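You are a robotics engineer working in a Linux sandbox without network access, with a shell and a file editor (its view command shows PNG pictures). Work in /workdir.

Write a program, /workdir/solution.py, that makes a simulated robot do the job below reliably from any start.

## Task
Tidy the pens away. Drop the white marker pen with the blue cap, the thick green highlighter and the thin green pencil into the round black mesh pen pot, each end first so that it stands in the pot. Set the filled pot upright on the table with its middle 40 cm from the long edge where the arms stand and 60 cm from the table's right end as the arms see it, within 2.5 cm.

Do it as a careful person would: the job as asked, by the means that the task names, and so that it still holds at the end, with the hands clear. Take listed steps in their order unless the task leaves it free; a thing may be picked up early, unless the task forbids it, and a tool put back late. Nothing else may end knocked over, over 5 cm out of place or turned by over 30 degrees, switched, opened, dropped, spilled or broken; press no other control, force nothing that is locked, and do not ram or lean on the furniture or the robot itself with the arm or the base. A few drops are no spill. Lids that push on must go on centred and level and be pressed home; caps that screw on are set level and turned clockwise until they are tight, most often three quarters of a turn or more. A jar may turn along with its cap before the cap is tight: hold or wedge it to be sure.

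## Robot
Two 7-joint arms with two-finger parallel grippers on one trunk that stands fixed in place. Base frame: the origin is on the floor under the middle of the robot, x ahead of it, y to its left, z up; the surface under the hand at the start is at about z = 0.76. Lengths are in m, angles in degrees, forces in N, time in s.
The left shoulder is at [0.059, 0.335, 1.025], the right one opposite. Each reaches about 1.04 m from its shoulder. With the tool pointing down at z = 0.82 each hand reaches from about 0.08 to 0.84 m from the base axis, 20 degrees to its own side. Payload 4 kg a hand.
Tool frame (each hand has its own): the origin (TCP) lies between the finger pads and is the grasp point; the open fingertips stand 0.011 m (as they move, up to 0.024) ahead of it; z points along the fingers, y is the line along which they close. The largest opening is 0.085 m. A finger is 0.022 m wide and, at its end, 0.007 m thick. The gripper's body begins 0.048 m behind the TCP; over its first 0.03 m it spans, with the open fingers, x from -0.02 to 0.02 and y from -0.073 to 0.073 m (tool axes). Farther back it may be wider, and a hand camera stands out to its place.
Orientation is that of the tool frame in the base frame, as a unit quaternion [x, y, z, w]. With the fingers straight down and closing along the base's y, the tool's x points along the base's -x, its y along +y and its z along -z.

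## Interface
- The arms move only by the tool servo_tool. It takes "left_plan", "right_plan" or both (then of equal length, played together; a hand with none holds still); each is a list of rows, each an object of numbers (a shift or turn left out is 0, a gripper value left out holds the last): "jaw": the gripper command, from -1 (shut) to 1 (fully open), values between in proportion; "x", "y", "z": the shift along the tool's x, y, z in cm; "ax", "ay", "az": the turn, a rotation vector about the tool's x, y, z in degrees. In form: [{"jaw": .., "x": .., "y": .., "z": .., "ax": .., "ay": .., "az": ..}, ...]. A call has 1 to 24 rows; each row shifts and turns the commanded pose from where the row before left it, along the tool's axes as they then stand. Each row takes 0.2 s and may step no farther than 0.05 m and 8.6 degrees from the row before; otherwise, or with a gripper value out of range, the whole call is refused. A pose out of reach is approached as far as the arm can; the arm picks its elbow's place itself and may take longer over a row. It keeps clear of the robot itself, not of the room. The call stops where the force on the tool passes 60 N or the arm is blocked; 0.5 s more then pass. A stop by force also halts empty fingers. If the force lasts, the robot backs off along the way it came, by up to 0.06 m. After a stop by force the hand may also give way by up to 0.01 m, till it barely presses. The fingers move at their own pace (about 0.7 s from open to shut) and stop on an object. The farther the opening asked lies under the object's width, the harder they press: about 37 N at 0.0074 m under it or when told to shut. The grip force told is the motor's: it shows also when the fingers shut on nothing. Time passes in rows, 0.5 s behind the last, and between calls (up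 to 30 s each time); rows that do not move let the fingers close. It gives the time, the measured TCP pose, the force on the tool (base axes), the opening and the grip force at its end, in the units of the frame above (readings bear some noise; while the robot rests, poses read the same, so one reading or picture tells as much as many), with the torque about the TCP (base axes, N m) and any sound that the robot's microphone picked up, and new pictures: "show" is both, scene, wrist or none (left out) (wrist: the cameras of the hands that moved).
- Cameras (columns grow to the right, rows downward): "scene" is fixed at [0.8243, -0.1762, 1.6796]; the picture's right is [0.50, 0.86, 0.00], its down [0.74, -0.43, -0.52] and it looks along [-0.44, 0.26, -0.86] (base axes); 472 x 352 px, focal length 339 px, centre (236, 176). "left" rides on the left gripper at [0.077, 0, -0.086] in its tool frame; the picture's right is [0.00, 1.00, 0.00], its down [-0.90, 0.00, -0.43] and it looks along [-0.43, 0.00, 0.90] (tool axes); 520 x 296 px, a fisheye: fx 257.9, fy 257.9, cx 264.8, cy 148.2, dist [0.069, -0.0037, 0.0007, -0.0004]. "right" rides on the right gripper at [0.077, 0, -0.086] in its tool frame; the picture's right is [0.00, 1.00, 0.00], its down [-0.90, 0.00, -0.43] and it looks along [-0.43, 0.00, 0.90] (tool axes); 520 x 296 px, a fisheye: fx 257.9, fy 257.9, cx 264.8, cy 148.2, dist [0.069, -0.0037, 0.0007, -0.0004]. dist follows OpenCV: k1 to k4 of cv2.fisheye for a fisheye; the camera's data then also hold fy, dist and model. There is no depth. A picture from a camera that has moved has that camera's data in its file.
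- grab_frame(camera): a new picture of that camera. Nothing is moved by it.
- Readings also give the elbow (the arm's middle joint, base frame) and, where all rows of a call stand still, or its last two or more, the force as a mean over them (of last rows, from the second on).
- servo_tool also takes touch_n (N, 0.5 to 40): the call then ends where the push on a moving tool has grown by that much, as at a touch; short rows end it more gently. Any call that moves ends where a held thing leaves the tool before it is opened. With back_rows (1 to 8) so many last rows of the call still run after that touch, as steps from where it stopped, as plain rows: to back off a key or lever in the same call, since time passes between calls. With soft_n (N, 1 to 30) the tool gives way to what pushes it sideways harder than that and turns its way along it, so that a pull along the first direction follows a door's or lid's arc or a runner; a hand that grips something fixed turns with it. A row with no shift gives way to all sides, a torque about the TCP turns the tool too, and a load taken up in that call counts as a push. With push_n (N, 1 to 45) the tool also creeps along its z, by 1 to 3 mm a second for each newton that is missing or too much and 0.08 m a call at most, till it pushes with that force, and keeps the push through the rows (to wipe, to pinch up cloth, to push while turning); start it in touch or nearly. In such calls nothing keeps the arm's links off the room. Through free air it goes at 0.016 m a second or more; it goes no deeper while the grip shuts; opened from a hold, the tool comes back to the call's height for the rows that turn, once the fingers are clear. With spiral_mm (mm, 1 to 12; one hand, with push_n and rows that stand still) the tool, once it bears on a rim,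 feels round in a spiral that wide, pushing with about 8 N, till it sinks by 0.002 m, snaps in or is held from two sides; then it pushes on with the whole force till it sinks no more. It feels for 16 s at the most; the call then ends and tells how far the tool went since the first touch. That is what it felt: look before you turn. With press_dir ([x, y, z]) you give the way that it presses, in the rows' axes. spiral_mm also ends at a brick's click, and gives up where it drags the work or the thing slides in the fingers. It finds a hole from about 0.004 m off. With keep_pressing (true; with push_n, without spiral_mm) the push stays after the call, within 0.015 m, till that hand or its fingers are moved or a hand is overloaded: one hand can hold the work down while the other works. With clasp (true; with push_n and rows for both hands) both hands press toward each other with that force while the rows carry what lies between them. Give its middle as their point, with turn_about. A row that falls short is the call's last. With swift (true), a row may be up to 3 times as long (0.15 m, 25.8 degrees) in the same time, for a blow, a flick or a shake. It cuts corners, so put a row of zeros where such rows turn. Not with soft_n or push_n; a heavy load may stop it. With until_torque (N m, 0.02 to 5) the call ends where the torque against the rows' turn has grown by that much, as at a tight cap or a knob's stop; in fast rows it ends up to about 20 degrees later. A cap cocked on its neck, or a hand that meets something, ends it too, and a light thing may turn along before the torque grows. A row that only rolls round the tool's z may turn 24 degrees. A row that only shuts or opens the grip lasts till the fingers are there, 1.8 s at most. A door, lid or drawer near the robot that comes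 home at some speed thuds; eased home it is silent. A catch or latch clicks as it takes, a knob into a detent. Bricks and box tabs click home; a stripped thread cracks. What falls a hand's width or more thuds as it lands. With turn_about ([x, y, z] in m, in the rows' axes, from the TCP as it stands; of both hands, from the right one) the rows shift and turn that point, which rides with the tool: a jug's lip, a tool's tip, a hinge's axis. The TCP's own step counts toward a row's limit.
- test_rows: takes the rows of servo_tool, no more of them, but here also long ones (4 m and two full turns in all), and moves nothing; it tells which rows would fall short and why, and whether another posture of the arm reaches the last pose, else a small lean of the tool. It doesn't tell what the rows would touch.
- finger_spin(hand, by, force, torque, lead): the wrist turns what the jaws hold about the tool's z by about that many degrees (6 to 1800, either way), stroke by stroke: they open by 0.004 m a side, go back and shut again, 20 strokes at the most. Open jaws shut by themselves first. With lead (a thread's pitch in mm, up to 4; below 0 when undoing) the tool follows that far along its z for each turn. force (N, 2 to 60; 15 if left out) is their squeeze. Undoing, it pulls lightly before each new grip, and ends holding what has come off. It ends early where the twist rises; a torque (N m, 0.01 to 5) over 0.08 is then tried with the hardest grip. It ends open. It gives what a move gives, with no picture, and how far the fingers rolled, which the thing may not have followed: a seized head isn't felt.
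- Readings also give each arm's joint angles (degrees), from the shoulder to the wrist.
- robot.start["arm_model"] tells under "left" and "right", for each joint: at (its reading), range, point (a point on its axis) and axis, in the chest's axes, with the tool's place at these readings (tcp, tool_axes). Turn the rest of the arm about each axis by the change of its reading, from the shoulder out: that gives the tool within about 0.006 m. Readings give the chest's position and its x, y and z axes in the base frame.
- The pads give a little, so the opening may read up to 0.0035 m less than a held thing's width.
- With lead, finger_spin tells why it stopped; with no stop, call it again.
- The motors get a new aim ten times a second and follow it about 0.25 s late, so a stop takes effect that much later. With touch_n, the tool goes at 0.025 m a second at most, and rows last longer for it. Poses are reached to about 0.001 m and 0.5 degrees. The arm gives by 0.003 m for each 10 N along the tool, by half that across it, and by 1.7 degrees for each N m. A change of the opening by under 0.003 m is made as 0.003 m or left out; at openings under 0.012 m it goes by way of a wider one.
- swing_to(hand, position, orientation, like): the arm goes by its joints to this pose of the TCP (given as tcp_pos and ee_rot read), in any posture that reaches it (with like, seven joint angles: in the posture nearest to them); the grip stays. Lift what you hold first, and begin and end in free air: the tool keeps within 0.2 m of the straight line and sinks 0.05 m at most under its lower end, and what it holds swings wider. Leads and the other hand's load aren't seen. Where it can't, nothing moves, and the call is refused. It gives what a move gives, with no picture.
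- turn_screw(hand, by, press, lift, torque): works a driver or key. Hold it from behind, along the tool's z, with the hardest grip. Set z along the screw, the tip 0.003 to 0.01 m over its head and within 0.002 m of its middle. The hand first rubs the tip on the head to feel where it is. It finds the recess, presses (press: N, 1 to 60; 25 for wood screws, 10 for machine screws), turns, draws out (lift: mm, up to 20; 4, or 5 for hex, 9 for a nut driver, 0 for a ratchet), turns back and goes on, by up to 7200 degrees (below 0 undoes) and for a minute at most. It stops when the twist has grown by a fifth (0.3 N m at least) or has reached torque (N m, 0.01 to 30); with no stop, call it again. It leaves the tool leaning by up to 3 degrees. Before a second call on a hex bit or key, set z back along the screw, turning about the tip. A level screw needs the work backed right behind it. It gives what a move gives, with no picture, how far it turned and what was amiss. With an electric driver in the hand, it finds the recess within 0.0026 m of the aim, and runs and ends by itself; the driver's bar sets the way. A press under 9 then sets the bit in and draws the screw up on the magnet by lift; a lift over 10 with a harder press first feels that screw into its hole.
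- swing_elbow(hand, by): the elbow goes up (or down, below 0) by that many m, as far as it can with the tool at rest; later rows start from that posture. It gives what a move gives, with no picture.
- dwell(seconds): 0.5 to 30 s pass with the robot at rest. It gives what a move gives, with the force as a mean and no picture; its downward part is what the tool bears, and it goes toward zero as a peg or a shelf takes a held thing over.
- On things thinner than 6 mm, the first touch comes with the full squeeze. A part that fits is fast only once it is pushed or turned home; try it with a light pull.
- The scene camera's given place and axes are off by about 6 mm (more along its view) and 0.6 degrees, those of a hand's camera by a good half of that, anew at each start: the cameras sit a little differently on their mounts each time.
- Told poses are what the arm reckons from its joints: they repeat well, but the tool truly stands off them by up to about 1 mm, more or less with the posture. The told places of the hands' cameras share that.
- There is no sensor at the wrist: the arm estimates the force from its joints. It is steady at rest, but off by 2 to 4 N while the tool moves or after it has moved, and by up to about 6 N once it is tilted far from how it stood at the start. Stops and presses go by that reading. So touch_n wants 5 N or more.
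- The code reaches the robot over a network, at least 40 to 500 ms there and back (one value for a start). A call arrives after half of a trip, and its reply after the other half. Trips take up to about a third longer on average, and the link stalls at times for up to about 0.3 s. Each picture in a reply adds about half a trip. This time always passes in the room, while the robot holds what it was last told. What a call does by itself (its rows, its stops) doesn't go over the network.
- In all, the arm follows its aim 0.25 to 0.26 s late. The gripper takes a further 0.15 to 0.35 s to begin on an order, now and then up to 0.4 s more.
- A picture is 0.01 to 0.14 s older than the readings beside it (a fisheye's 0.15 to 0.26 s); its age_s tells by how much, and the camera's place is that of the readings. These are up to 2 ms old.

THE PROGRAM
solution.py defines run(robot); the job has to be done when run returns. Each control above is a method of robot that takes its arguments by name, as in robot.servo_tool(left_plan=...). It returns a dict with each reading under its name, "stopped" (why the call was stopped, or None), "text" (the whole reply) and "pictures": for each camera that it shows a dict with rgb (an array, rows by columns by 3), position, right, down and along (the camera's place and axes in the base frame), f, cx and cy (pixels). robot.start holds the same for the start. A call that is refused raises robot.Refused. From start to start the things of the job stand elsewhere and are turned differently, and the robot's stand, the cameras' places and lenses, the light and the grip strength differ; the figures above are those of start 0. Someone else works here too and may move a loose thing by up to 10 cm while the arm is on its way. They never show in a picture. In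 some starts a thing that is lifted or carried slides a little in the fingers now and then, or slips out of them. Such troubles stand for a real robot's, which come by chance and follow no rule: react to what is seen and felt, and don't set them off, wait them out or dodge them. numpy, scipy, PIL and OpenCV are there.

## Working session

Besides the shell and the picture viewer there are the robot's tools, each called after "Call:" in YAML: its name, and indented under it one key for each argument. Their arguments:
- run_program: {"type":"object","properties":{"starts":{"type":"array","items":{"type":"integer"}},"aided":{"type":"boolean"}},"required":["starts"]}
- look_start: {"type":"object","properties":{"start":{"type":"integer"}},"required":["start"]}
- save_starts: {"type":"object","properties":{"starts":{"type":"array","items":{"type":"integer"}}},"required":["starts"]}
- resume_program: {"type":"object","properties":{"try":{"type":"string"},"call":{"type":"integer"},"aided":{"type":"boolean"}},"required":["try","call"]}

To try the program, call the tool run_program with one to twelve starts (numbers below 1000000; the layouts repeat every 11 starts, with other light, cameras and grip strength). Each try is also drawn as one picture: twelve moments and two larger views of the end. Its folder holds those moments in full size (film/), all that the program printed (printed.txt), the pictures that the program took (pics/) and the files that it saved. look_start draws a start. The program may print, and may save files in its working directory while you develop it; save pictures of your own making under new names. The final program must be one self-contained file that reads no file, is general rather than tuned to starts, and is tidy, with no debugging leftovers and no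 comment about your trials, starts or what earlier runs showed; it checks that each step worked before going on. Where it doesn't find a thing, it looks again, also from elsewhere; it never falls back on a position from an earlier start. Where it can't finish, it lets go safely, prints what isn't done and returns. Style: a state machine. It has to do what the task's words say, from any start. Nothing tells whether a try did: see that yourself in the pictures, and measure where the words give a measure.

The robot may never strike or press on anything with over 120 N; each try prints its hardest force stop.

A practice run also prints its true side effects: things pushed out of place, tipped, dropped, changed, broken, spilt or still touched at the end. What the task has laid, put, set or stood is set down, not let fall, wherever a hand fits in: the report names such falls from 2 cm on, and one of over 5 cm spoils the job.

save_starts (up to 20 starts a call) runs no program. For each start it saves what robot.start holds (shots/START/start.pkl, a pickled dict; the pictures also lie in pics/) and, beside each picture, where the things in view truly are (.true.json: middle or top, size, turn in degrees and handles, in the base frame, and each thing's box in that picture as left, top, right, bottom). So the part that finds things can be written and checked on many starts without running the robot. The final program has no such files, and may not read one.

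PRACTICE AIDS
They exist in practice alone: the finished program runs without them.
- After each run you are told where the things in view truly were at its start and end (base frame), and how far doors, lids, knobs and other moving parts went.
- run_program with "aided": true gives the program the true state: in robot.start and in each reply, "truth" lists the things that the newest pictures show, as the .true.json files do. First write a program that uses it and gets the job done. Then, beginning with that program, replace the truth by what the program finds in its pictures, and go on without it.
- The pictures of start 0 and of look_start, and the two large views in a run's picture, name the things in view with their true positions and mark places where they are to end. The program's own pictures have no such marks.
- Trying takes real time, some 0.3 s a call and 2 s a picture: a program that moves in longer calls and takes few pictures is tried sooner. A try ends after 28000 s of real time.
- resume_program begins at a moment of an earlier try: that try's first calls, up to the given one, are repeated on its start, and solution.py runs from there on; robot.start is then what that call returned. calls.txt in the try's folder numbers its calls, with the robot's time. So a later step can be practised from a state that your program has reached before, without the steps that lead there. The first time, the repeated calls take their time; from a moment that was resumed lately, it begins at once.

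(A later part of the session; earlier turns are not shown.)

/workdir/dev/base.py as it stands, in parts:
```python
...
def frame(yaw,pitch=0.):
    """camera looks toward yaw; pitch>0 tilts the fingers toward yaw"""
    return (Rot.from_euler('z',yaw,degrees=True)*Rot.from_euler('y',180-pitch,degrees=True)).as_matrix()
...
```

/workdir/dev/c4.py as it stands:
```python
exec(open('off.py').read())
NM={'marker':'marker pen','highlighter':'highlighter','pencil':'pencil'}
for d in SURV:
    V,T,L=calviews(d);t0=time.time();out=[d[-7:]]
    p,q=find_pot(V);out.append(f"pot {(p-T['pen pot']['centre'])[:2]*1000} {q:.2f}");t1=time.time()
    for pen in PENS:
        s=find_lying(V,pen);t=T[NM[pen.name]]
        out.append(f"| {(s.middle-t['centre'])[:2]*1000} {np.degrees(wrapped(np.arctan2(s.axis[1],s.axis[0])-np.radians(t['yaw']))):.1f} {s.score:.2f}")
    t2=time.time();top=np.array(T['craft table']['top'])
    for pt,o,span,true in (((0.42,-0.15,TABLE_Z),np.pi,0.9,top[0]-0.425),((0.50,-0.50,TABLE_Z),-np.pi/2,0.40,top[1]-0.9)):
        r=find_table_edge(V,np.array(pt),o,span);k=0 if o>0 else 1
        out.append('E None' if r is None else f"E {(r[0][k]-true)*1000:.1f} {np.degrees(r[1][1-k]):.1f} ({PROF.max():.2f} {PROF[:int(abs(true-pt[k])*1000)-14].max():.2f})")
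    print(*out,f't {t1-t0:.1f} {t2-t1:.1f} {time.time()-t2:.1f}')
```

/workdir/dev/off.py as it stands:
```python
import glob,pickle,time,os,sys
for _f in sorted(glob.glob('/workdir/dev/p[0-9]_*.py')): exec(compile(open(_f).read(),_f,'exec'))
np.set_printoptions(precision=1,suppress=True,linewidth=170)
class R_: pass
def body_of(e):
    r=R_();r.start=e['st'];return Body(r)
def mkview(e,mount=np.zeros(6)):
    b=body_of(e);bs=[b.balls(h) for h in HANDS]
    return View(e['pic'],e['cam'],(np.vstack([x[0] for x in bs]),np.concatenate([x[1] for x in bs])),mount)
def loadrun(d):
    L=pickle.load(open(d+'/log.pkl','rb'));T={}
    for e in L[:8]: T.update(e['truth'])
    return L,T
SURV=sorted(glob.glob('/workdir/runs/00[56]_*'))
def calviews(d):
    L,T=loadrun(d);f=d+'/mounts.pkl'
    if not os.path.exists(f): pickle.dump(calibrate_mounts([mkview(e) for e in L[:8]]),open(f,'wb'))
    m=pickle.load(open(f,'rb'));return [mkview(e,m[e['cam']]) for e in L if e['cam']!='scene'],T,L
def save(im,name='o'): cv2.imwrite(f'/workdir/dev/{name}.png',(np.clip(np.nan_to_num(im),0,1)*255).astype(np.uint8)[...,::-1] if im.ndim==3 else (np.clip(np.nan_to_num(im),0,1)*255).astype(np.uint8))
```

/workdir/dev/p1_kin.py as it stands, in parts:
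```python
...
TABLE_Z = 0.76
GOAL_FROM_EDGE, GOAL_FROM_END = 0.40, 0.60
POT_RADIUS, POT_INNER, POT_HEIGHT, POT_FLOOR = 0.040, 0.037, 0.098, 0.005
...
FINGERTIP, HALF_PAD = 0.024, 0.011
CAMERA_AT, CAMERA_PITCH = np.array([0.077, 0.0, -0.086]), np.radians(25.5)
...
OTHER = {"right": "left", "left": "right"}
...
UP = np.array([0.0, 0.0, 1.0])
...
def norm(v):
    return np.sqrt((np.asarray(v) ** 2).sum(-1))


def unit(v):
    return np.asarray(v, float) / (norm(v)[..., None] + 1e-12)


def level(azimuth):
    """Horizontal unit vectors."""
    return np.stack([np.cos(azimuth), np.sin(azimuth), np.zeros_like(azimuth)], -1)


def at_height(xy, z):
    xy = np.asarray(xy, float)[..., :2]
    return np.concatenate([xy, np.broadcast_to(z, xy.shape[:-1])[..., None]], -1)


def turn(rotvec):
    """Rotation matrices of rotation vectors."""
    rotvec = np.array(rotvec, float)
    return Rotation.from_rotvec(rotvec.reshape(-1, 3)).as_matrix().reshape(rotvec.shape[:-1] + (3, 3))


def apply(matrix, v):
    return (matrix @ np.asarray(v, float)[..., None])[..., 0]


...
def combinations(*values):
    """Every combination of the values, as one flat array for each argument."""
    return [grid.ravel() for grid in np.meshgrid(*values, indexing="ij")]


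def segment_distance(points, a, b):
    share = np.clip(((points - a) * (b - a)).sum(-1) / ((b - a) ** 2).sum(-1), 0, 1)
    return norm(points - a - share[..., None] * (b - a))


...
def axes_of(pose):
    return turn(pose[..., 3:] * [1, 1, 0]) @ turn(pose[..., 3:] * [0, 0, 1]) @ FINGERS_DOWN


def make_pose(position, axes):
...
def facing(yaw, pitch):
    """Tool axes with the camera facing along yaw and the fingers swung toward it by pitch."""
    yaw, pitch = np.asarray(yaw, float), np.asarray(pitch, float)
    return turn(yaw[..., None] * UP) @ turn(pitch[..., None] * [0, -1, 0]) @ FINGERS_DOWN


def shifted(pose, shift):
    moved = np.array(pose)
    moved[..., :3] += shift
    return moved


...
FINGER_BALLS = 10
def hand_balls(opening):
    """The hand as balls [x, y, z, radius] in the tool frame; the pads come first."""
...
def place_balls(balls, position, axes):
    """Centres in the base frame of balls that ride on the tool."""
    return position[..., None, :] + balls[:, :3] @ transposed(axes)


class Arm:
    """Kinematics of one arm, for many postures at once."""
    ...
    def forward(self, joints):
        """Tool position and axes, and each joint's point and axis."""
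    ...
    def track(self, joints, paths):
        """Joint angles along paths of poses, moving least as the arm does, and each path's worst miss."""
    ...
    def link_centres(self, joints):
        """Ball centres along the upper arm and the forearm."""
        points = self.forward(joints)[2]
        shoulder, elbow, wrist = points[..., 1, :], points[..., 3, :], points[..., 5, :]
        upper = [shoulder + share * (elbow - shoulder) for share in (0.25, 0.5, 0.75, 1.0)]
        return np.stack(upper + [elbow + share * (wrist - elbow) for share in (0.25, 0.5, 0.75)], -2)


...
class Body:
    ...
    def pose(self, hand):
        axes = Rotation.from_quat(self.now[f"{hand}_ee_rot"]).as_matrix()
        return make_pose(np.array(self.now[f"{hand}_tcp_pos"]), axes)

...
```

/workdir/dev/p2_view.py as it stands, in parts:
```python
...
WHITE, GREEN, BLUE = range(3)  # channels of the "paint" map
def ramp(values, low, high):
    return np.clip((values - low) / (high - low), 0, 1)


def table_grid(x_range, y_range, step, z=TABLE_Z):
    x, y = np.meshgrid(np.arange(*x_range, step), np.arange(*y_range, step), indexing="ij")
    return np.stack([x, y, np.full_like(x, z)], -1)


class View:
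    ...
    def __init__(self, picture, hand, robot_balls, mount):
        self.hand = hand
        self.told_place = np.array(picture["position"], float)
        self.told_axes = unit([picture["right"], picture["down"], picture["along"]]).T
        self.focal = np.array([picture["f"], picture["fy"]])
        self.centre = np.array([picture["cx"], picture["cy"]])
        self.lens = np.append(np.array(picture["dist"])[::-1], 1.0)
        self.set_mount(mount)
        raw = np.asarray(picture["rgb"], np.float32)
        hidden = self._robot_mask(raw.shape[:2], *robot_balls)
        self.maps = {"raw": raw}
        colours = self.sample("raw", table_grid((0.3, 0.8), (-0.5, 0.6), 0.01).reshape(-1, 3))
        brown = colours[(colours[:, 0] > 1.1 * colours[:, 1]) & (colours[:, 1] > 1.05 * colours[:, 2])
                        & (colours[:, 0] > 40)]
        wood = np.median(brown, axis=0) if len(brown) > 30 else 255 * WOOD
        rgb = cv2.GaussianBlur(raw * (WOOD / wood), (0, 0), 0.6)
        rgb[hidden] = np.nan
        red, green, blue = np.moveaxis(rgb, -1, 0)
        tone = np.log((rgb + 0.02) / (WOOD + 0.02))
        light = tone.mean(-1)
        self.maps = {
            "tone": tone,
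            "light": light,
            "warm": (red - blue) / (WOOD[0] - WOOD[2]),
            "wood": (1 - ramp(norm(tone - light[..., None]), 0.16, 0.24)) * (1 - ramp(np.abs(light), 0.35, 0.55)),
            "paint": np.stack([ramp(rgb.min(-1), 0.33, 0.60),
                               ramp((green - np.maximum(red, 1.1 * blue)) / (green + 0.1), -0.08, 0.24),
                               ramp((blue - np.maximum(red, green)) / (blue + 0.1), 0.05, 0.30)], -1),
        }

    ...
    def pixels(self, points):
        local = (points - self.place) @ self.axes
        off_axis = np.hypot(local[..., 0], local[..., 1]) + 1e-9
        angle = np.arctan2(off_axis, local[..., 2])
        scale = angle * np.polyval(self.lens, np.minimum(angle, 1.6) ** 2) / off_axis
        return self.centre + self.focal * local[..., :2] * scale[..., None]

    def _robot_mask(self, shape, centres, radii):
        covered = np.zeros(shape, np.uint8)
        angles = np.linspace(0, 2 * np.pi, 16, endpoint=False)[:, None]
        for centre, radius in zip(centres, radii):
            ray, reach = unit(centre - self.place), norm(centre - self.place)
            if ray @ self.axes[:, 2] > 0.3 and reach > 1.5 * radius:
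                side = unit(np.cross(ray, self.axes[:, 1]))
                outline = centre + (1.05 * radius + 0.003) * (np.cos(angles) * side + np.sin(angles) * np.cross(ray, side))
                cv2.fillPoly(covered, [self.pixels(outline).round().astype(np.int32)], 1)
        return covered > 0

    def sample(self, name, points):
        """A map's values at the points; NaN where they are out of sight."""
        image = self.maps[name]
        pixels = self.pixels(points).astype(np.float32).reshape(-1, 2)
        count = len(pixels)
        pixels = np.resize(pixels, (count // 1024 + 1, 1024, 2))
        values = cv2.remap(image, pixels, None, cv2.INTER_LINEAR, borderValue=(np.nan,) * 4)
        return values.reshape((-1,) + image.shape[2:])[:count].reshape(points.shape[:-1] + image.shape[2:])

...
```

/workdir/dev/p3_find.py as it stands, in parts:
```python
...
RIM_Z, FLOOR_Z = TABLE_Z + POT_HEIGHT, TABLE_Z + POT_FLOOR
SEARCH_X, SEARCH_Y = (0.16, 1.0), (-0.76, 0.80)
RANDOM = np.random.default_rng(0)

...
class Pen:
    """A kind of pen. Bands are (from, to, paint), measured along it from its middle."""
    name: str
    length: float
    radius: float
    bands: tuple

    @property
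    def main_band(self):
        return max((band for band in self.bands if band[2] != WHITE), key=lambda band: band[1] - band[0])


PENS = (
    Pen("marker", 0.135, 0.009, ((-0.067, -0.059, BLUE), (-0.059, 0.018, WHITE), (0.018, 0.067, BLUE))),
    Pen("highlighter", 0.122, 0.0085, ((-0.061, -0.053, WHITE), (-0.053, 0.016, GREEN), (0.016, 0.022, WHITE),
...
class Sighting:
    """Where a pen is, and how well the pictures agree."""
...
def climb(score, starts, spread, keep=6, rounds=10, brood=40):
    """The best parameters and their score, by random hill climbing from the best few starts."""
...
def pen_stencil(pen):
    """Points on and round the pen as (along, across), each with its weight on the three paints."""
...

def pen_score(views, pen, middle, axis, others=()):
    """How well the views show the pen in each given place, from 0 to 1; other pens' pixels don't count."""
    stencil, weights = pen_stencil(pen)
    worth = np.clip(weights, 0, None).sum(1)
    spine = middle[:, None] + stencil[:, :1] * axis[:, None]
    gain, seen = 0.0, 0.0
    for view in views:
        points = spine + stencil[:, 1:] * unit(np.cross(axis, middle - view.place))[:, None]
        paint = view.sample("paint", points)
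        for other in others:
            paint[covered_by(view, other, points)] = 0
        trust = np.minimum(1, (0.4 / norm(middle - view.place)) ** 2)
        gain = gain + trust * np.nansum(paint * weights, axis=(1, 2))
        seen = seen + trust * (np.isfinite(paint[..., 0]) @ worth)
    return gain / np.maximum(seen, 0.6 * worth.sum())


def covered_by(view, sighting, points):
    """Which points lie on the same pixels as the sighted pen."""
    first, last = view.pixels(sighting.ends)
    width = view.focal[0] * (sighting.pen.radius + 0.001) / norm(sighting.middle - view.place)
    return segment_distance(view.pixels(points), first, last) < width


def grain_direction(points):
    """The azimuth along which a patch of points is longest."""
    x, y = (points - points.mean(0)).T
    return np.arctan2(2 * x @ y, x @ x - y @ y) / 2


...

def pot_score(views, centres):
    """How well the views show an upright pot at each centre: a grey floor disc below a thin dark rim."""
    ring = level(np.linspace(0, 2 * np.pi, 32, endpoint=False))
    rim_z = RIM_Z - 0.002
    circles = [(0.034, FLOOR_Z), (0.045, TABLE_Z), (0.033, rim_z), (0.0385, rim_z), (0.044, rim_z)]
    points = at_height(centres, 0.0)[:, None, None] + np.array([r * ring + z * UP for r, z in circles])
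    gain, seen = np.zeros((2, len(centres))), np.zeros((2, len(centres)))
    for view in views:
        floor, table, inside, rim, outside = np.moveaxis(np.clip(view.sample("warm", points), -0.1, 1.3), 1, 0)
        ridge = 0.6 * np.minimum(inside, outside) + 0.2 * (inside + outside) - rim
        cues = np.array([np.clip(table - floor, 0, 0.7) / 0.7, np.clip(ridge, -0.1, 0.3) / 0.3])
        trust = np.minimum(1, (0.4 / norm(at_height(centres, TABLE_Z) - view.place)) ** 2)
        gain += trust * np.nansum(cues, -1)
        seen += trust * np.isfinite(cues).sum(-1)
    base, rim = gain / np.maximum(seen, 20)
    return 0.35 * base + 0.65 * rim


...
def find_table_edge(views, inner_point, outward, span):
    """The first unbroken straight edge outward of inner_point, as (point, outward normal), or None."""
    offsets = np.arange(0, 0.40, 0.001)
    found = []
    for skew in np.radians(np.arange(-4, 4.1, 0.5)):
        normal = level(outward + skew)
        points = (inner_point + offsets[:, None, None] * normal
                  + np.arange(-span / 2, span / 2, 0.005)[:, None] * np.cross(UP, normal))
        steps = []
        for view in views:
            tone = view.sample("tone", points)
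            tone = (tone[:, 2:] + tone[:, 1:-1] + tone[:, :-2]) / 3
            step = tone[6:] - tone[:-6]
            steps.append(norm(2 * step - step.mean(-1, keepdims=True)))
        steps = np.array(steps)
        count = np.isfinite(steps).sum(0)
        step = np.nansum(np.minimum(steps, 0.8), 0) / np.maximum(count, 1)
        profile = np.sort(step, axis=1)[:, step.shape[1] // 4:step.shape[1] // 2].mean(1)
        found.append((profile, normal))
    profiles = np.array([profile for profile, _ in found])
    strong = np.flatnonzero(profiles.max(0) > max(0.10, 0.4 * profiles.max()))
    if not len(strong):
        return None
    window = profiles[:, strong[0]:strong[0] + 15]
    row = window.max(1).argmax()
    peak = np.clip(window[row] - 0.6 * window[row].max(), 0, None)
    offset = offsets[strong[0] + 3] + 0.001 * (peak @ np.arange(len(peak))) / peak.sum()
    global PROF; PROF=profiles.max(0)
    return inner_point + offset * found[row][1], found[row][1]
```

View /workdir/dev/o.png

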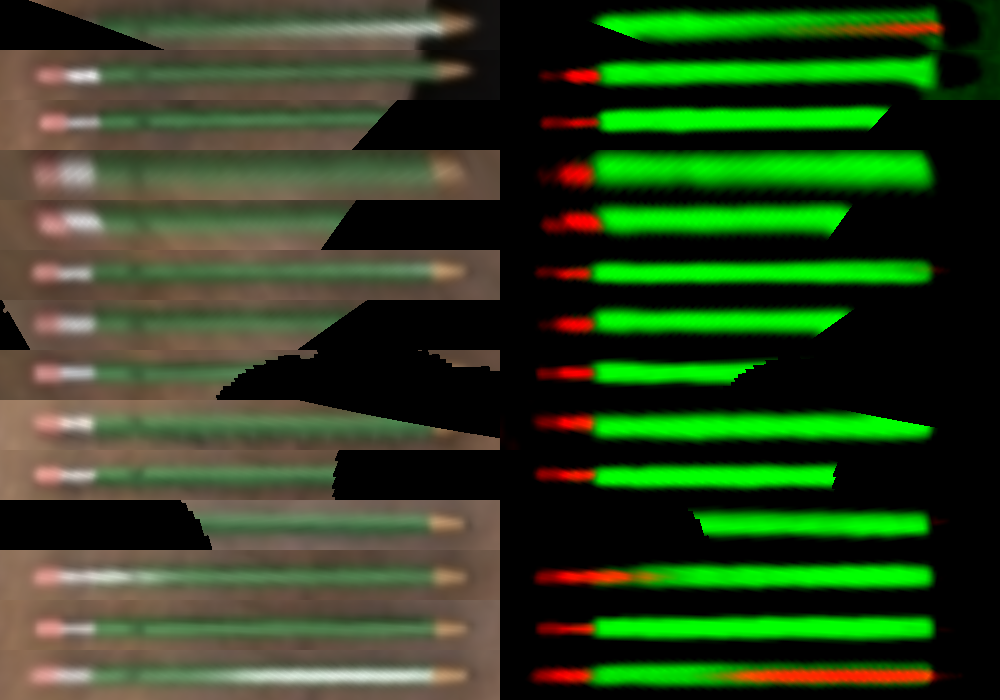

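```bash
cd /workdir/dev; python3 - <<'E'
s=open('p2_view.py').read()
s=s.replace("ramp((green - np.maximum(red, 1.1 * blue)) / (green + 0.1), -0.08, 0.24)","ramp((green - np.maximum(red, 1.1 * blue) - 0.01) / (green + 0.1), -0.09, 0.21)")
s=s.replace("hidden = self._robot_mask(raw.shape[:2], *robot_balls)\n        self.maps = {\"raw\": raw}","self.shape = raw.shape[:2]\n        self.maps = {\"raw\": raw}")
s=s.replace("rgb[hidden] = np.nan","rgb[self.covered(*robot_balls)] = np.nan")
s=s.replace('''    def _robot_mask(self, shape, centres, radii):
        covered = np.zeros(shape, np.uint8)''','''    def covered(self, centres, radii):
        """The pixels that these balls cover."""
        covered = np.zeros(self.shape, np.uint8)''')
s=s.replace('''    def sample(self, name, points):
        """A map's values at the points; NaN where they are out of sight."""
        image = self.maps[name]
''','''    def sample(self, name, points, behind=None):
        """A map's values at the points; NaN where they are out of sight or behind the given balls."""
        image = self.maps[name]
        if behind is not None:
            image = image.copy()
            image[self.covered(*behind)] = np.nan
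''')
open('p2_view.py','w').write(s)
s=open('p3_find.py').read()
s=s.replace("global PROF; PROF=profiles.max(0)\n    ","").replace("max(0.10, 0.4 * profiles.max())","max(0.17, 0.35 * profiles.max())")
a=s.index('def pen_score');b=s.index('def grain_direction')
s=s[:a]+'''def pen_score(views, pen, middle, axis, others=()):
    """How well the views show the pen in each given place, from 0 to 1.

    A point that no view shows, or that lies on the pixels of another pen of its colour, counts a little.
    """
    stencil, weights = pen_stencil(pen)
    worth = np.clip(weights, 0, None).sum(1)
    spine = middle[:, None] + stencil[:, :1] * axis[:, None]
    gain, seen = 0.05 * 0.25 * worth, 0.05
    for view in views:
        points = spine + stencil[:, 1:] * unit(np.cross(axis, middle - view.place))[:, None]
        value = (view.sample("paint", points) * weights).sum(-1)
        for other in others:
            value = np.where(covered_by(view, other, points), 0.25 * worth, value)
        trust = np.minimum(1, (0.4 / norm(middle - view.place)) ** 2)[:, None]
        gain = gain + trust * np.nan_to_num(value)
        seen = seen + trust * np.isfinite(value)
    return (gain / seen).sum(1) / worth.sum()


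def covered_by(view, sighting, points):
    """Which points lie on the same pixels as the sighted pen."""
    first, last = view.pixels(sighting.ends)
    width = view.focal[0] * (sighting.pen.radius + 0.001) / norm(sighting.middle - view.place)
    return segment_distance(view.pixels(points), first, last) < width


'''+s[b:]
a=s.index('def pot_score')
s=s[:a]+'''def find_standing(views, pen, pot, others=()):
    """The best place for the pen standing in the pot."""
    room = POT_INNER - pen.radius + 0.002

    def places(x):
        """x holds where the pen meets the floor and the mouth, its foot's height, and which end is up."""
        foot, mouth = (xy * np.minimum(1, room / norm(xy))[:, None] for xy in (x[:, :2], x[:, 2:4]))
        foot = at_height(pot[:2] + foot, FLOOR_Z + np.clip(x[:, 4], 0, 0.02))
        rising = unit(at_height(pot[:2] + mouth, RIM_Z) - foot)
        return foot + rising * pen.length / 2, rising * np.sign(x[:, 5:])

    starts = np.column_stack([RANDOM.uniform(-room, room, (2000, 4)), np.full(2000, 0.002), RANDOM.choice([-9, 9], 2000)])
    best, quality = climb(lambda x: pen_score(views, pen, *places(x), others), starts,
                          np.array([0.005] * 4 + [0.003, 1]), keep=8, rounds=9)
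    middle, axis = places(best[None])
    return Sighting(pen, middle[0], axis[0], quality)


def find_held(views, held, pose, others=()):
    """The pen as it now sits in the fingers, in the tool frame; it may have slid or swung between the pads."""
    axes = axes_of(pose)
    pivot = held.middle + held.axis * ((PAD_MIDDLE - held.middle) @ held.axis)
    across = np.cross([0, 1, 0], held.axis)

    def places(x):
        """x holds a slide along the pen, a shift across it, a swing between the pads and a little side play."""
        axis = unit(turn(x[:, 2:3] * [0, 1, 0]) @ held.axis + x[:, 4:] * [0, 1, 0])
        slide = (held.middle - pivot) @ held.axis + x[:, :1]
        return pivot + x[:, 1:2] * across + x[:, 3:4] * [0, 1, 0] + slide * axis, axis

    def score(x):
        middle, axis = places(x)
        doubt = ((x / [0.25, 0.06, 4.0, 0.015, 0.3]) ** 2).sum(1)
        return pen_score(views, held.pen, pose[:3] + middle @ axes.T, axis @ axes.T, others) - doubt

    starts = RANDOM.normal(size=(1200, 5)) * [0.012, 0.003, 0.4, 0, 0] * RANDOM.uniform(size=(1200, 1))
    best, quality = climb(score, starts, np.array([0.004, 0.002, 0.04, 0.001, 0.015]))
    middle, axis = places(best[None])
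    return Sighting(held.pen, middle[0], axis[0], quality)


'''+s[a:]
s=s.replace('''RANDOM = np''','''PAD_MIDDLE = np.array([0.0, 0.0, 0.014])
RANDOM = np''')
s=s.replace('''    @property
    def foot(self):''','''    @property
    def balls(self):
        """The pen as balls [x, y, z, radius]."""
        return np.column_stack([np.linspace(*self.ends, 17), np.full(17, self.pen.radius)])

    @property
    def foot(self):''')
open('p3_find.py','w').write(s)
E
sed -i 's/ ({PROF.max.*max():.2f})")/")/' c4.py; python3 c4.py | cut -c1-150
cat > p4_plan.py <<'E'


# ---------------------------------------------------------------- the room, and ways through it

HOME = np.radians([-25, 8, 0, 88, 0, 84, 90])
CLUTTER_HEIGHT = 0.055
MAP_STEP = 0.005


class Room:
    """What is known to be on the table."""

    def __init__(self):
        self.pot = None
        self.goal = None
        self.loose = {}
        self.potted = {}
        self.grid = table_grid(SEARCH_X, SEARCH_Y, MAP_STEP)
        self.on_table = np.ones(self.grid.shape[:2], bool)
        self.cluttered = np.zeros(self.grid.shape[:2], bool)
        self.clutter_distance = np.ones(self.grid.shape[:2])

    def set_table(self, near_edge, right_end):
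        """Takes the two edges as (point, outward normal) and works out the pot's goal."""
        normals = np.array([near_edge[1][:2], right_end[1][:2]])
        offsets = np.array([point @ normal for point, normal in (near_edge, right_end)])
        self.goal = at_height(np.linalg.solve(normals, offsets - [GOAL_FROM_EDGE, GOAL_FROM_END]), TABLE_Z)
        self.on_table = (self.grid[..., :2] @ normals.T < offsets - 0.008).all(-1)

    def move_pot(self, centre):
        """The pens in the pot go with it."""
        for sighting in self.potted.values():
            sighting.middle = sighting.middle + centre - self.pot
        self.pot = centre

    def map_clutter(self, views):
        """Notes where the views show neither bare wood nor flat paper, leaving out the pot and the pens."""
        balls = [sighting.balls + [0, 0, 0, 0.004] for sighting in (*self.loose.values(), *self.potted.values())]
        balls.append([[*self.pot[:2], z, POT_RADIUS + 0.008] for z in np.linspace(TABLE_Z, RIM_Z, 6)])
        balls = np.vstack(balls)
        behind = balls[:, :3], balls[:, 3]
        bare, seen = False, False
        for view in views:
            wood = np.where(norm(self.grid - view.place) < 0.6, view.sample("wood", self.grid, behind), np.nan)
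            white = (view.sample("paint", self.grid)[..., WHITE] > 0.5).astype(np.uint8)
            paper = cv2.dilate(cv2.erode(white, np.ones((9, 9))), np.ones((13, 13))) > 0
            bare, seen = bare | (wood > 0.4) | paper, seen | np.isfinite(wood)
        self.cluttered = np.where(seen, ~bare, self.cluttered) & self.on_table
        solid = cv2.morphologyEx(self.cluttered.astype(np.uint8), cv2.MORPH_OPEN, np.ones((2, 2), np.uint8))
        self.clutter_distance = MAP_STEP * cv2.distanceTransform(1 - solid, cv2.DIST_L2, 5)

    def clutter_gap(self, centres, radii):
        """Free space between balls and the other things on the table."""
        cell = np.rint((centres[..., :2] - self.grid[0, 0, :2]) / MAP_STEP).astype(int)
        cell = np.clip(cell, 0, np.array(self.cluttered.shape) - 1)
        above = np.maximum(0, centres[..., 2] - TABLE_Z - CLUTTER_HEIGHT)
        return np.hypot(self.clutter_distance[cell[..., 0], cell[..., 1]], above) - radii

    def pot_gap(self, centres, radii):
        if self.pot is None:
            return np.ones(centres.shape[:-1])
        beside = norm(centres[..., :2] - self.pot[:2]) - (POT_RADIUS + POT_INNER) / 2
        return np.hypot(beside, np.maximum(0, centres[..., 2] - RIM_Z)) - radii - (POT_RADIUS - POT_INNER) / 2

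    def pens_gap(self, centres, radii, but=None):
        gap = np.ones(centres.shape[:-1])
        for pen, sighting in {**self.loose, **self.potted}.items():
            if pen != but:
                gap = np.minimum(gap, segment_distance(centres, *sighting.ends) - radii - pen.radius)
        return gap

    def travel_gap(self, centres, radii):
        above = centres[..., 2] - radii - TABLE_Z - CLUTTER_HEIGHT
        return np.minimum(above, np.minimum(self.pot_gap(centres, radii), self.pens_gap(centres, radii)))


def blend(waypoints, counts):
    """Poses along straight legs between waypoints, so many for each leg."""
    legs = [waypoints[:, k, None] + np.arange(1, count + 1)[:, None] / count * np.diff(waypoints[:, k:k + 2], axis=1)
            for k, count in enumerate(counts)]
    return np.concatenate(legs, 1)


def frame_gap(centres, radii):
    """Free space between balls and the robot's fixed parts: the pole and the two shoulders."""
    posts = [([0, 0, 0.7], [0, 0, 2.0], 0.04)] + [([0.06, y, 0.7], [0.06, y, 1.03], 0.06) for y in (-0.33, 0.33)]
    gaps = [segment_distance(centres, np.array(low), np.array(high)) - radius for low, high, radius in posts]
    return np.min(gaps, 0) - radii


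def strain(arm, poses):
    """A quick measure of how awkward poses are for the arm with its elbow up; infinite out of reach."""
    shoulder, elbow, wrist = arm.points[[1, 3, 5]]
    upper, fore = norm(elbow - shoulder), norm(wrist - elbow)
    fingers = axes_of(poses)[..., 2]
    span = poses[..., :3] - norm(arm.tcp - wrist) * fingers - shoulder
    reach, out = norm(span), unit(span)
    sag = np.arccos(np.clip((reach ** 2 + fore ** 2 - upper ** 2) / (2 * reach * fore), -1, 1))[..., None]
    forearm = np.cos(sag) * out - np.sin(sag) * unit(UP - out[..., 2:] * out)
    bend = np.degrees(np.arccos(np.clip((forearm * fingers).sum(-1), -1, 1)))
    cost = ramp(reach, 0.64, 0.73) + ramp(-reach, -0.38, -0.27) + ramp(bend, 90, 120) + ramp(-bend, -35, -10)
    return np.where((reach > upper + fore - 0.004) | (reach < 0.26) | (bend > 128), np.inf, cost)


@dataclass
class Way:
    """A planned motion: travel through free air, then the rest of the chosen course."""
    hand: str
    index: int
    travel: np.ndarray
    course: np.ndarray
    joints: np.ndarray
    cost: float


def plan_way(body, room, hand, courses, costs, cargo=None, joints=None, batches=10):
    """The cheapest course that the arm can travel to and then follow, or None.

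    Courses are rows of poses. The hand and its cargo (balls in the tool frame) keep off the room on the
    way to a course's first pose; the whole arm keeps off the robot throughout.
    """
    arm = body.arms[hand]
    start = body.pose(hand) if joints is None else make_pose(*arm.forward(joints)[:2])
    joints = body.joints(hand) if joints is None else joints
    balls = hand_balls(body.opening(hand))
    balls = balls if cargo is None else np.vstack([balls, cargo])
    other_centres, other_radii = body.balls(OTHER[hand])
    costs = costs + strain(arm, courses).max(1)
    order = np.argsort(costs)[:np.isfinite(costs).sum()]
    needed = min(0.008, room.travel_gap(place_balls(balls, start[:3], axes_of(start)), balls[:, 3]).min() - 0.002)
    for batch in range(batches):
        picked, order = order[:24 * (batch + 1):batch + 1], order[24 * (batch + 1):]
        if not len(picked):
            break
        index, long_way, rise = combinations(picked, [0, 1], [0.0, 0.10])
        course = courses[index]
        yaws = np.unwrap(np.column_stack([np.full(len(course), start[5]), course[..., 5]]), axis=1)
        course[..., 5] = yaws[:, 1:] - (2 * np.pi * long_way * np.sign(yaws[:, 1] - start[5]))[:, None]
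        vias = [shifted(start + share * (course[:, 0] - start), rise[:, None] * UP) for share in (0.15, 0.85)]
        waypoints = np.concatenate([np.stack([np.broadcast_to(start, vias[0].shape), *vias], 1), course], 1)
        poses = blend(waypoints, [4, 14, 4] + [5] * (course.shape[1] - 1))
        postures, miss = arm.track(joints, poses)
        centres = place_balls(balls, poses[..., :3], axes_of(poses))
        links = arm.link_centres(postures)
        room_gap = room.travel_gap(centres[:, :22], balls[:, 3]).min((1, 2))
        own_gap = np.minimum(frame_gap(centres, balls[:, 3]).min((1, 2)),
                             frame_gap(links[:, :, 2:], Arm.LINK_RADIUS).min((1, 2)))
        for points, radii in ((centres[:, :, ::2], balls[::2, 3]), (links, np.full(7, Arm.LINK_RADIUS))):
            apart = norm(points[..., None, :] - other_centres[::2]) - radii[:, None] - other_radii[::2]
            own_gap = np.minimum(own_gap, apart.min((1, 2, 3)) - 0.015)
        slack = arm.slack(postures).min(1)
        fine = ((miss < 0.003) & (slack > min(0.05, arm.slack(joints) - 0.01)) & (room_gap > needed) & (own_gap > 0.01)
                & (links[:, :, 3:, 2].min((1, 2)) > TABLE_Z + 0.19))
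        total = (costs[index] + 0.06 * np.abs(np.diff(postures, axis=1)).sum((1, 2)) + 2 * rise
                 + ramp(-slack, -0.35, 0) + ramp(-own_gap, -0.05, 0) + 0.5 * ramp(-room_gap, -0.025, 0))
        if fine.any():
            best = np.flatnonzero(fine)[total[fine].argmin()]
            return Way(hand, index[best], waypoints[best, 1:4], course[best], postures[best, -1], total[best])
    return None


def viewpoints(target, distance, elevations):
    """Poses whose camera has the target in the part of its picture that the fingers leave free."""
    azimuth, elevation, roll = combinations(np.radians(np.arange(0, 360, 20)), np.radians(elevations),
                                            np.radians(np.arange(0, 360, 30)))
    sight = facing(azimuth, np.pi / 2 - elevation)
    axes = sight @ turn(roll[:, None] * UP) @ turn([0, CAMERA_PITCH - np.radians(8), 0])
    places = target - distance * sight[..., 2]
    poses = make_pose(places - apply(axes, CAMERA_AT), axes)
    upright = norm(poses[:, 3:5]) < np.radians(65)
    return poses[upright], places[upright]


# ---------------------------------------------------------------- grasps and placings

HOLD_FROM_FOOT = {"marker": 0.114, "highlighter": 0.108, "pencil": 0.114}
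POT_GRIP_DEPTH = 0.022


def pen_opening(pen):
    return 2 * pen.radius + 0.016


def pen_grasps(room, sighting):
    """Grasps near either end of a lying pen, with the fingers slanted toward the end that goes in first."""
    pen = sighting.pen
    end, slant, short = combinations([-1, 1], np.radians([40, 32, 22, 10]), [0.0, 0.015])
    footward = end[:, None] * sighting.axis
    hold = sighting.middle + footward * (pen.length / 2 - HOLD_FROM_FOOT[pen.name] + short[:, None])
    axes = facing(np.arctan2(-footward[:, 1], -footward[:, 0]), -slant)
    lowest_corner = hold - (pen.radius - 0.001) * UP
    poses = make_pose(lowest_corner - apply(axes, [-HALF_PAD, 0, FINGERTIP]), axes)
    balls = hand_balls(pen_opening(pen))
    centres = place_balls(balls, poses[:, None, :3] + np.outer([0, 0.02, 0.04, 0.07], UP), axes[:, None])
    pot_gap = room.pot_gap(centres, balls[:, 3]).min((1, 2))
    pens_gap = room.pens_gap(centres, balls[:, 3], but=pen).min((1, 2))
    clutter = room.clutter_gap(centres[:, 0], balls[:, 3])
    costs = (1.5 * np.abs(slant - np.radians(36)) + 40 * short + 2 * ramp(-pot_gap, -0.02, 0)
             + 3 * ramp(-pens_gap, -0.008, 0.008) + 3 * ramp(-clutter[:, :FINGER_BALLS].min(1), -0.008, 0.008)
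             + 2 * ramp(-clutter[:, FINGER_BALLS:].min(1), -0.01, 0.03))
    return poses, np.where(pot_gap > 0.002, costs, np.inf)


def lane_gap(room, pen, foot, mouth):
    """Free space round a pen that is lowered along the line from mouth to foot."""
    wall = POT_INNER - pen.radius - np.maximum(norm(foot[..., :2] - room.pot[:2]), norm(mouth[..., :2] - room.pot[:2]))
    line = foot[..., None, :] + np.linspace(0.05, 2, 30)[:, None] * (mouth - foot)[..., None, :]
    return np.minimum(wall, room.pens_gap(line, pen.radius).min(-1))


def foot_in_hand(held):
    """The end of a held pen that stands out from the fingers, and the direction to it, in the tool frame."""
    footward = held.axis * np.sign((held.middle - PAD_MIDDLE) @ held.axis)
    return held.middle + footward * held.pen.length / 2, footward


def pen_placings(room, held):
    """Courses (above the mouth, then down in the pot) that stand a held pen in the pot, and their costs."""
    pen = held.pen
    side, foot_out, mouth_out = combinations(np.radians(np.arange(0, 360, 15)), [-0.008, 0.002, 0.009, 0.015, 0.021, 0.026],
                                             [0.008, 0.015, 0.021, 0.026])
    foot = at_height(room.pot + foot_out[:, None] * level(side), FLOOR_Z)
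    mouth = at_height(room.pot + mouth_out[:, None] * level(side), RIM_Z)
    gap = lane_gap(room, pen, foot, mouth)
    lane_costs = (3 * ramp(-gap, -0.007, 0.003) - 60 * np.minimum(gap, 0) + 40 * np.abs(foot_out - 0.012)
                  + 40 * np.abs(mouth_out - 0.022) + (mouth_out < foot_out))
    lane, heading, drop = combinations(np.argsort(lane_costs)[:48], np.radians(np.arange(0, 360, 15)), [0.002, 0.009, 0.018])
    rising = unit(mouth - foot)[lane]
    tip, footward = foot_in_hand(held)

    def triad(first, second):
        third = unit(np.cross(first, second))
        return np.stack([first, np.cross(third, first), third], -1)

    axes = triad(-rising, level(heading)) @ triad(footward, np.cross(footward, [0, -1, 0])).T
    low = make_pose(foot[lane] + drop[:, None] * rising - apply(axes, tip), axes)
    high = shifted(low, (RIM_Z + 0.018 - FLOOR_Z - drop[:, None]) * rising / rising[:, 2:])
    balls = hand_balls(2 * pen.radius + 0.008)
    centres = place_balls(balls, low[:, None, :3] + np.array([0, 0.02, 0.04])[:, None] * rising[:, None], axes[:, None])
    hand_gap = np.minimum(room.pot_gap(centres, balls[:, 3]), room.pens_gap(centres, balls[:, 3])).min((1, 2))
    lowest = (centres[:, 0, :, 2] - balls[:, 3]).min(1) - TABLE_Z
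    costs = lane_costs[lane] + 30 * drop + 2 * ramp(-hand_gap, -0.008, 0.002) + norm(low[:, 3:5]) + ramp(-lowest, -0.08, -0.05)
    return np.stack([high, low], 1), np.where((hand_gap > 0) & (lowest > 0.04), costs, np.inf), gap[lane]


def rim_grasps(room):
    """Pinches of the pot's wall from above, clear of the pens in it, with their openings and costs."""
    side, flip, slant, opening = combinations(np.radians(np.arange(0, 360, 10)), [-1, 1], np.radians([-30, -15, 0, 15, 30]),
                                              [0.018, 0.013])
    axes = facing(side + flip * np.pi / 2, slant)
    wall = at_height(room.pot + (POT_RADIUS - 0.002) * level(side), RIM_Z - POT_GRIP_DEPTH)
    poses = make_pose(wall - FINGERTIP * axes[..., 2], axes)
    gap = np.zeros(len(poses))
    for width in np.unique(opening):
        balls, these = hand_balls(width), opening == width
        centres = place_balls(balls, poses[these, None, :3] + np.outer(np.arange(0, 0.1, 0.012), UP), axes[these, None])
        gap[these] = room.pens_gap(centres, balls[:, 3]).min((1, 2))
    return poses, opening, 1.2 * np.abs(slant) + 0.5 * (opening < 0.015) + 3 * ramp(-gap, -0.012, 0) - 300 * np.minimum(gap, 0)


def pot_route(room):
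    """A bend in the pot's way to its goal that keeps it off other things, and how high to carry it."""
    bends = np.vstack([(room.pot + room.goal) / 2, table_grid((0.3, 0.8), (-0.45, 0.35), 0.02).reshape(-1, 3)])
    share = np.linspace(0, 1, 25)[:, None]
    line = np.concatenate([end + share * (bends[:, None] - end) for end in (room.pot, room.goal)], 1)
    gaps = room.clutter_gap(line, POT_RADIUS)
    from_ends = np.minimum(norm(line - room.pot), norm(line - room.goal))
    wanted = np.minimum(0.02, min(gaps[0, 0], gaps[0, 25]) - 0.004 + 0.2 * from_ends)
    lengths = np.where((gaps >= wanted).all(1), norm(bends - room.pot) + norm(bends - room.goal) - 1e-6 * (np.arange(len(bends)) == 0), np.inf)
    if np.isfinite(lengths.min()):
        return bends[lengths.argmin()], 0.012
    return bends[0], 0.042
E
```

```text
start14 pot [-0.6 -0.6] 0.59 | [-1.2 -1.2] -0.4 0.88 | [0.5 0.1] -0.6 0.90 | [0.2 1. ] 0.6 0.83 E -0.1 0.0 E 1.3 -0.5 t 0.2 0.7 1.1
_start3 pot [0.1 0.1] 0.59 | [-0.4 -0.9] -0.2 0.89 | [1.2 0.3] -0.7 0.92 | [0.6 1.6] 0.6 0.84 E 1.2 0.0 E 1.5 0.0 t 0.1 0.7 1.1
_start0 pot [ 0.5 -0. ] 0.67 | [-0.6  0.7] -0.6 0.89 | [ 1.4 -1. ] 0.2 0.91 | [0.2 0. ] 0.0 0.81 E -0.0 0.0 E 0.3 0.0 t 0.1 0.7 1.2
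_start1 pot [0.9 1.1] 0.64 | [1.9 0. ] -0.3 0.93 | [1. 0.] -0.1 0.93 | [ 0.8 -0.4] 0.5 0.83 E 2.3 0.0 E 1.4 0.0 t 0.1 0.7 1.2
start10 pot [0.2 0.6] 0.68 | [1.  0.3] -0.4 0.91 | [ 0.3 -1.2] -0.2 0.88 | [-0.5 -0.3] -0.2 0.75 E 1.1 0.0 E 0.8 0.0 t 0.1 0.7 1.2
_start2 pot [ 0.2 -0.7] 0.69 | [-2.7  1.3] -0.6 0.93 | [ 0.5 -0.2] 0.1 0.90 | [-0.2  1.5] -0.1 0.86 E -0.0 0.0 E 1.2 0.5 t 0.2 0.7 1.2
_start4 pot [-0.6 -0.7] 0.64 | [-2.5 -0.8] 0.1 0.87 | [0.1 1.3] -0.8 0.90 | [-0.9 -0.4] 0.3 0.79 E -0.3 0.0 E -1.3 0.0 t 0.2 0.8 1.4
_start5 pot [ 0.  -0.5] 0.70 | [ 0.3 -1.3] 0.8 0.93 | [ 2.6 -2.3] 0.2 0.89 | [-0.1 -1. ] -0.4 0.79 E 1.7 0.0 E 0.8 0.0 t 0.2 0.8 1.3
_start6 pot [ 0.7 -0.2] 0.67 | [-1.2 -1.3] 0.0 0.92 | [ 1.8 -1.4] -0.3 0.90 | [ 1.1 -0.8] -0.3 0.77 E 1.1 0.0 E 0.7 0.0 t 0.2 0.8 1.4
_start7 pot [-1.   0.2] 0.64 | [-2.1  1.3] 0.5 0.91 | [-0.3 -1. ] -0.4 0.91 | [-1.1  2.2] -0.3 0.73 E -3.1 0.0 E 1.0 0.0 t 0.2 0.9 1.3
_start8 pot [0.7 0.7] 0.71 | [-1.9 -0.9] 0.2 0.94 | [-0.2  0.5] 0.7 0.88 | [0.9 0.3] -0.1 0.79 E 1.4 0.0 E 1.9 0.0 t 0.2 0.8 1.3
_start9 pot [-0.9 -0.7] 0.71 | [-1.2 -0.5] 0.1 0.94 | [-1.  -0.4] 0.2 0.92 | [-1.5 -0.5] 0.6 0.80 E -0.3 0.0 E -0.9 0.5 t 0.2 0.8 1.3
```

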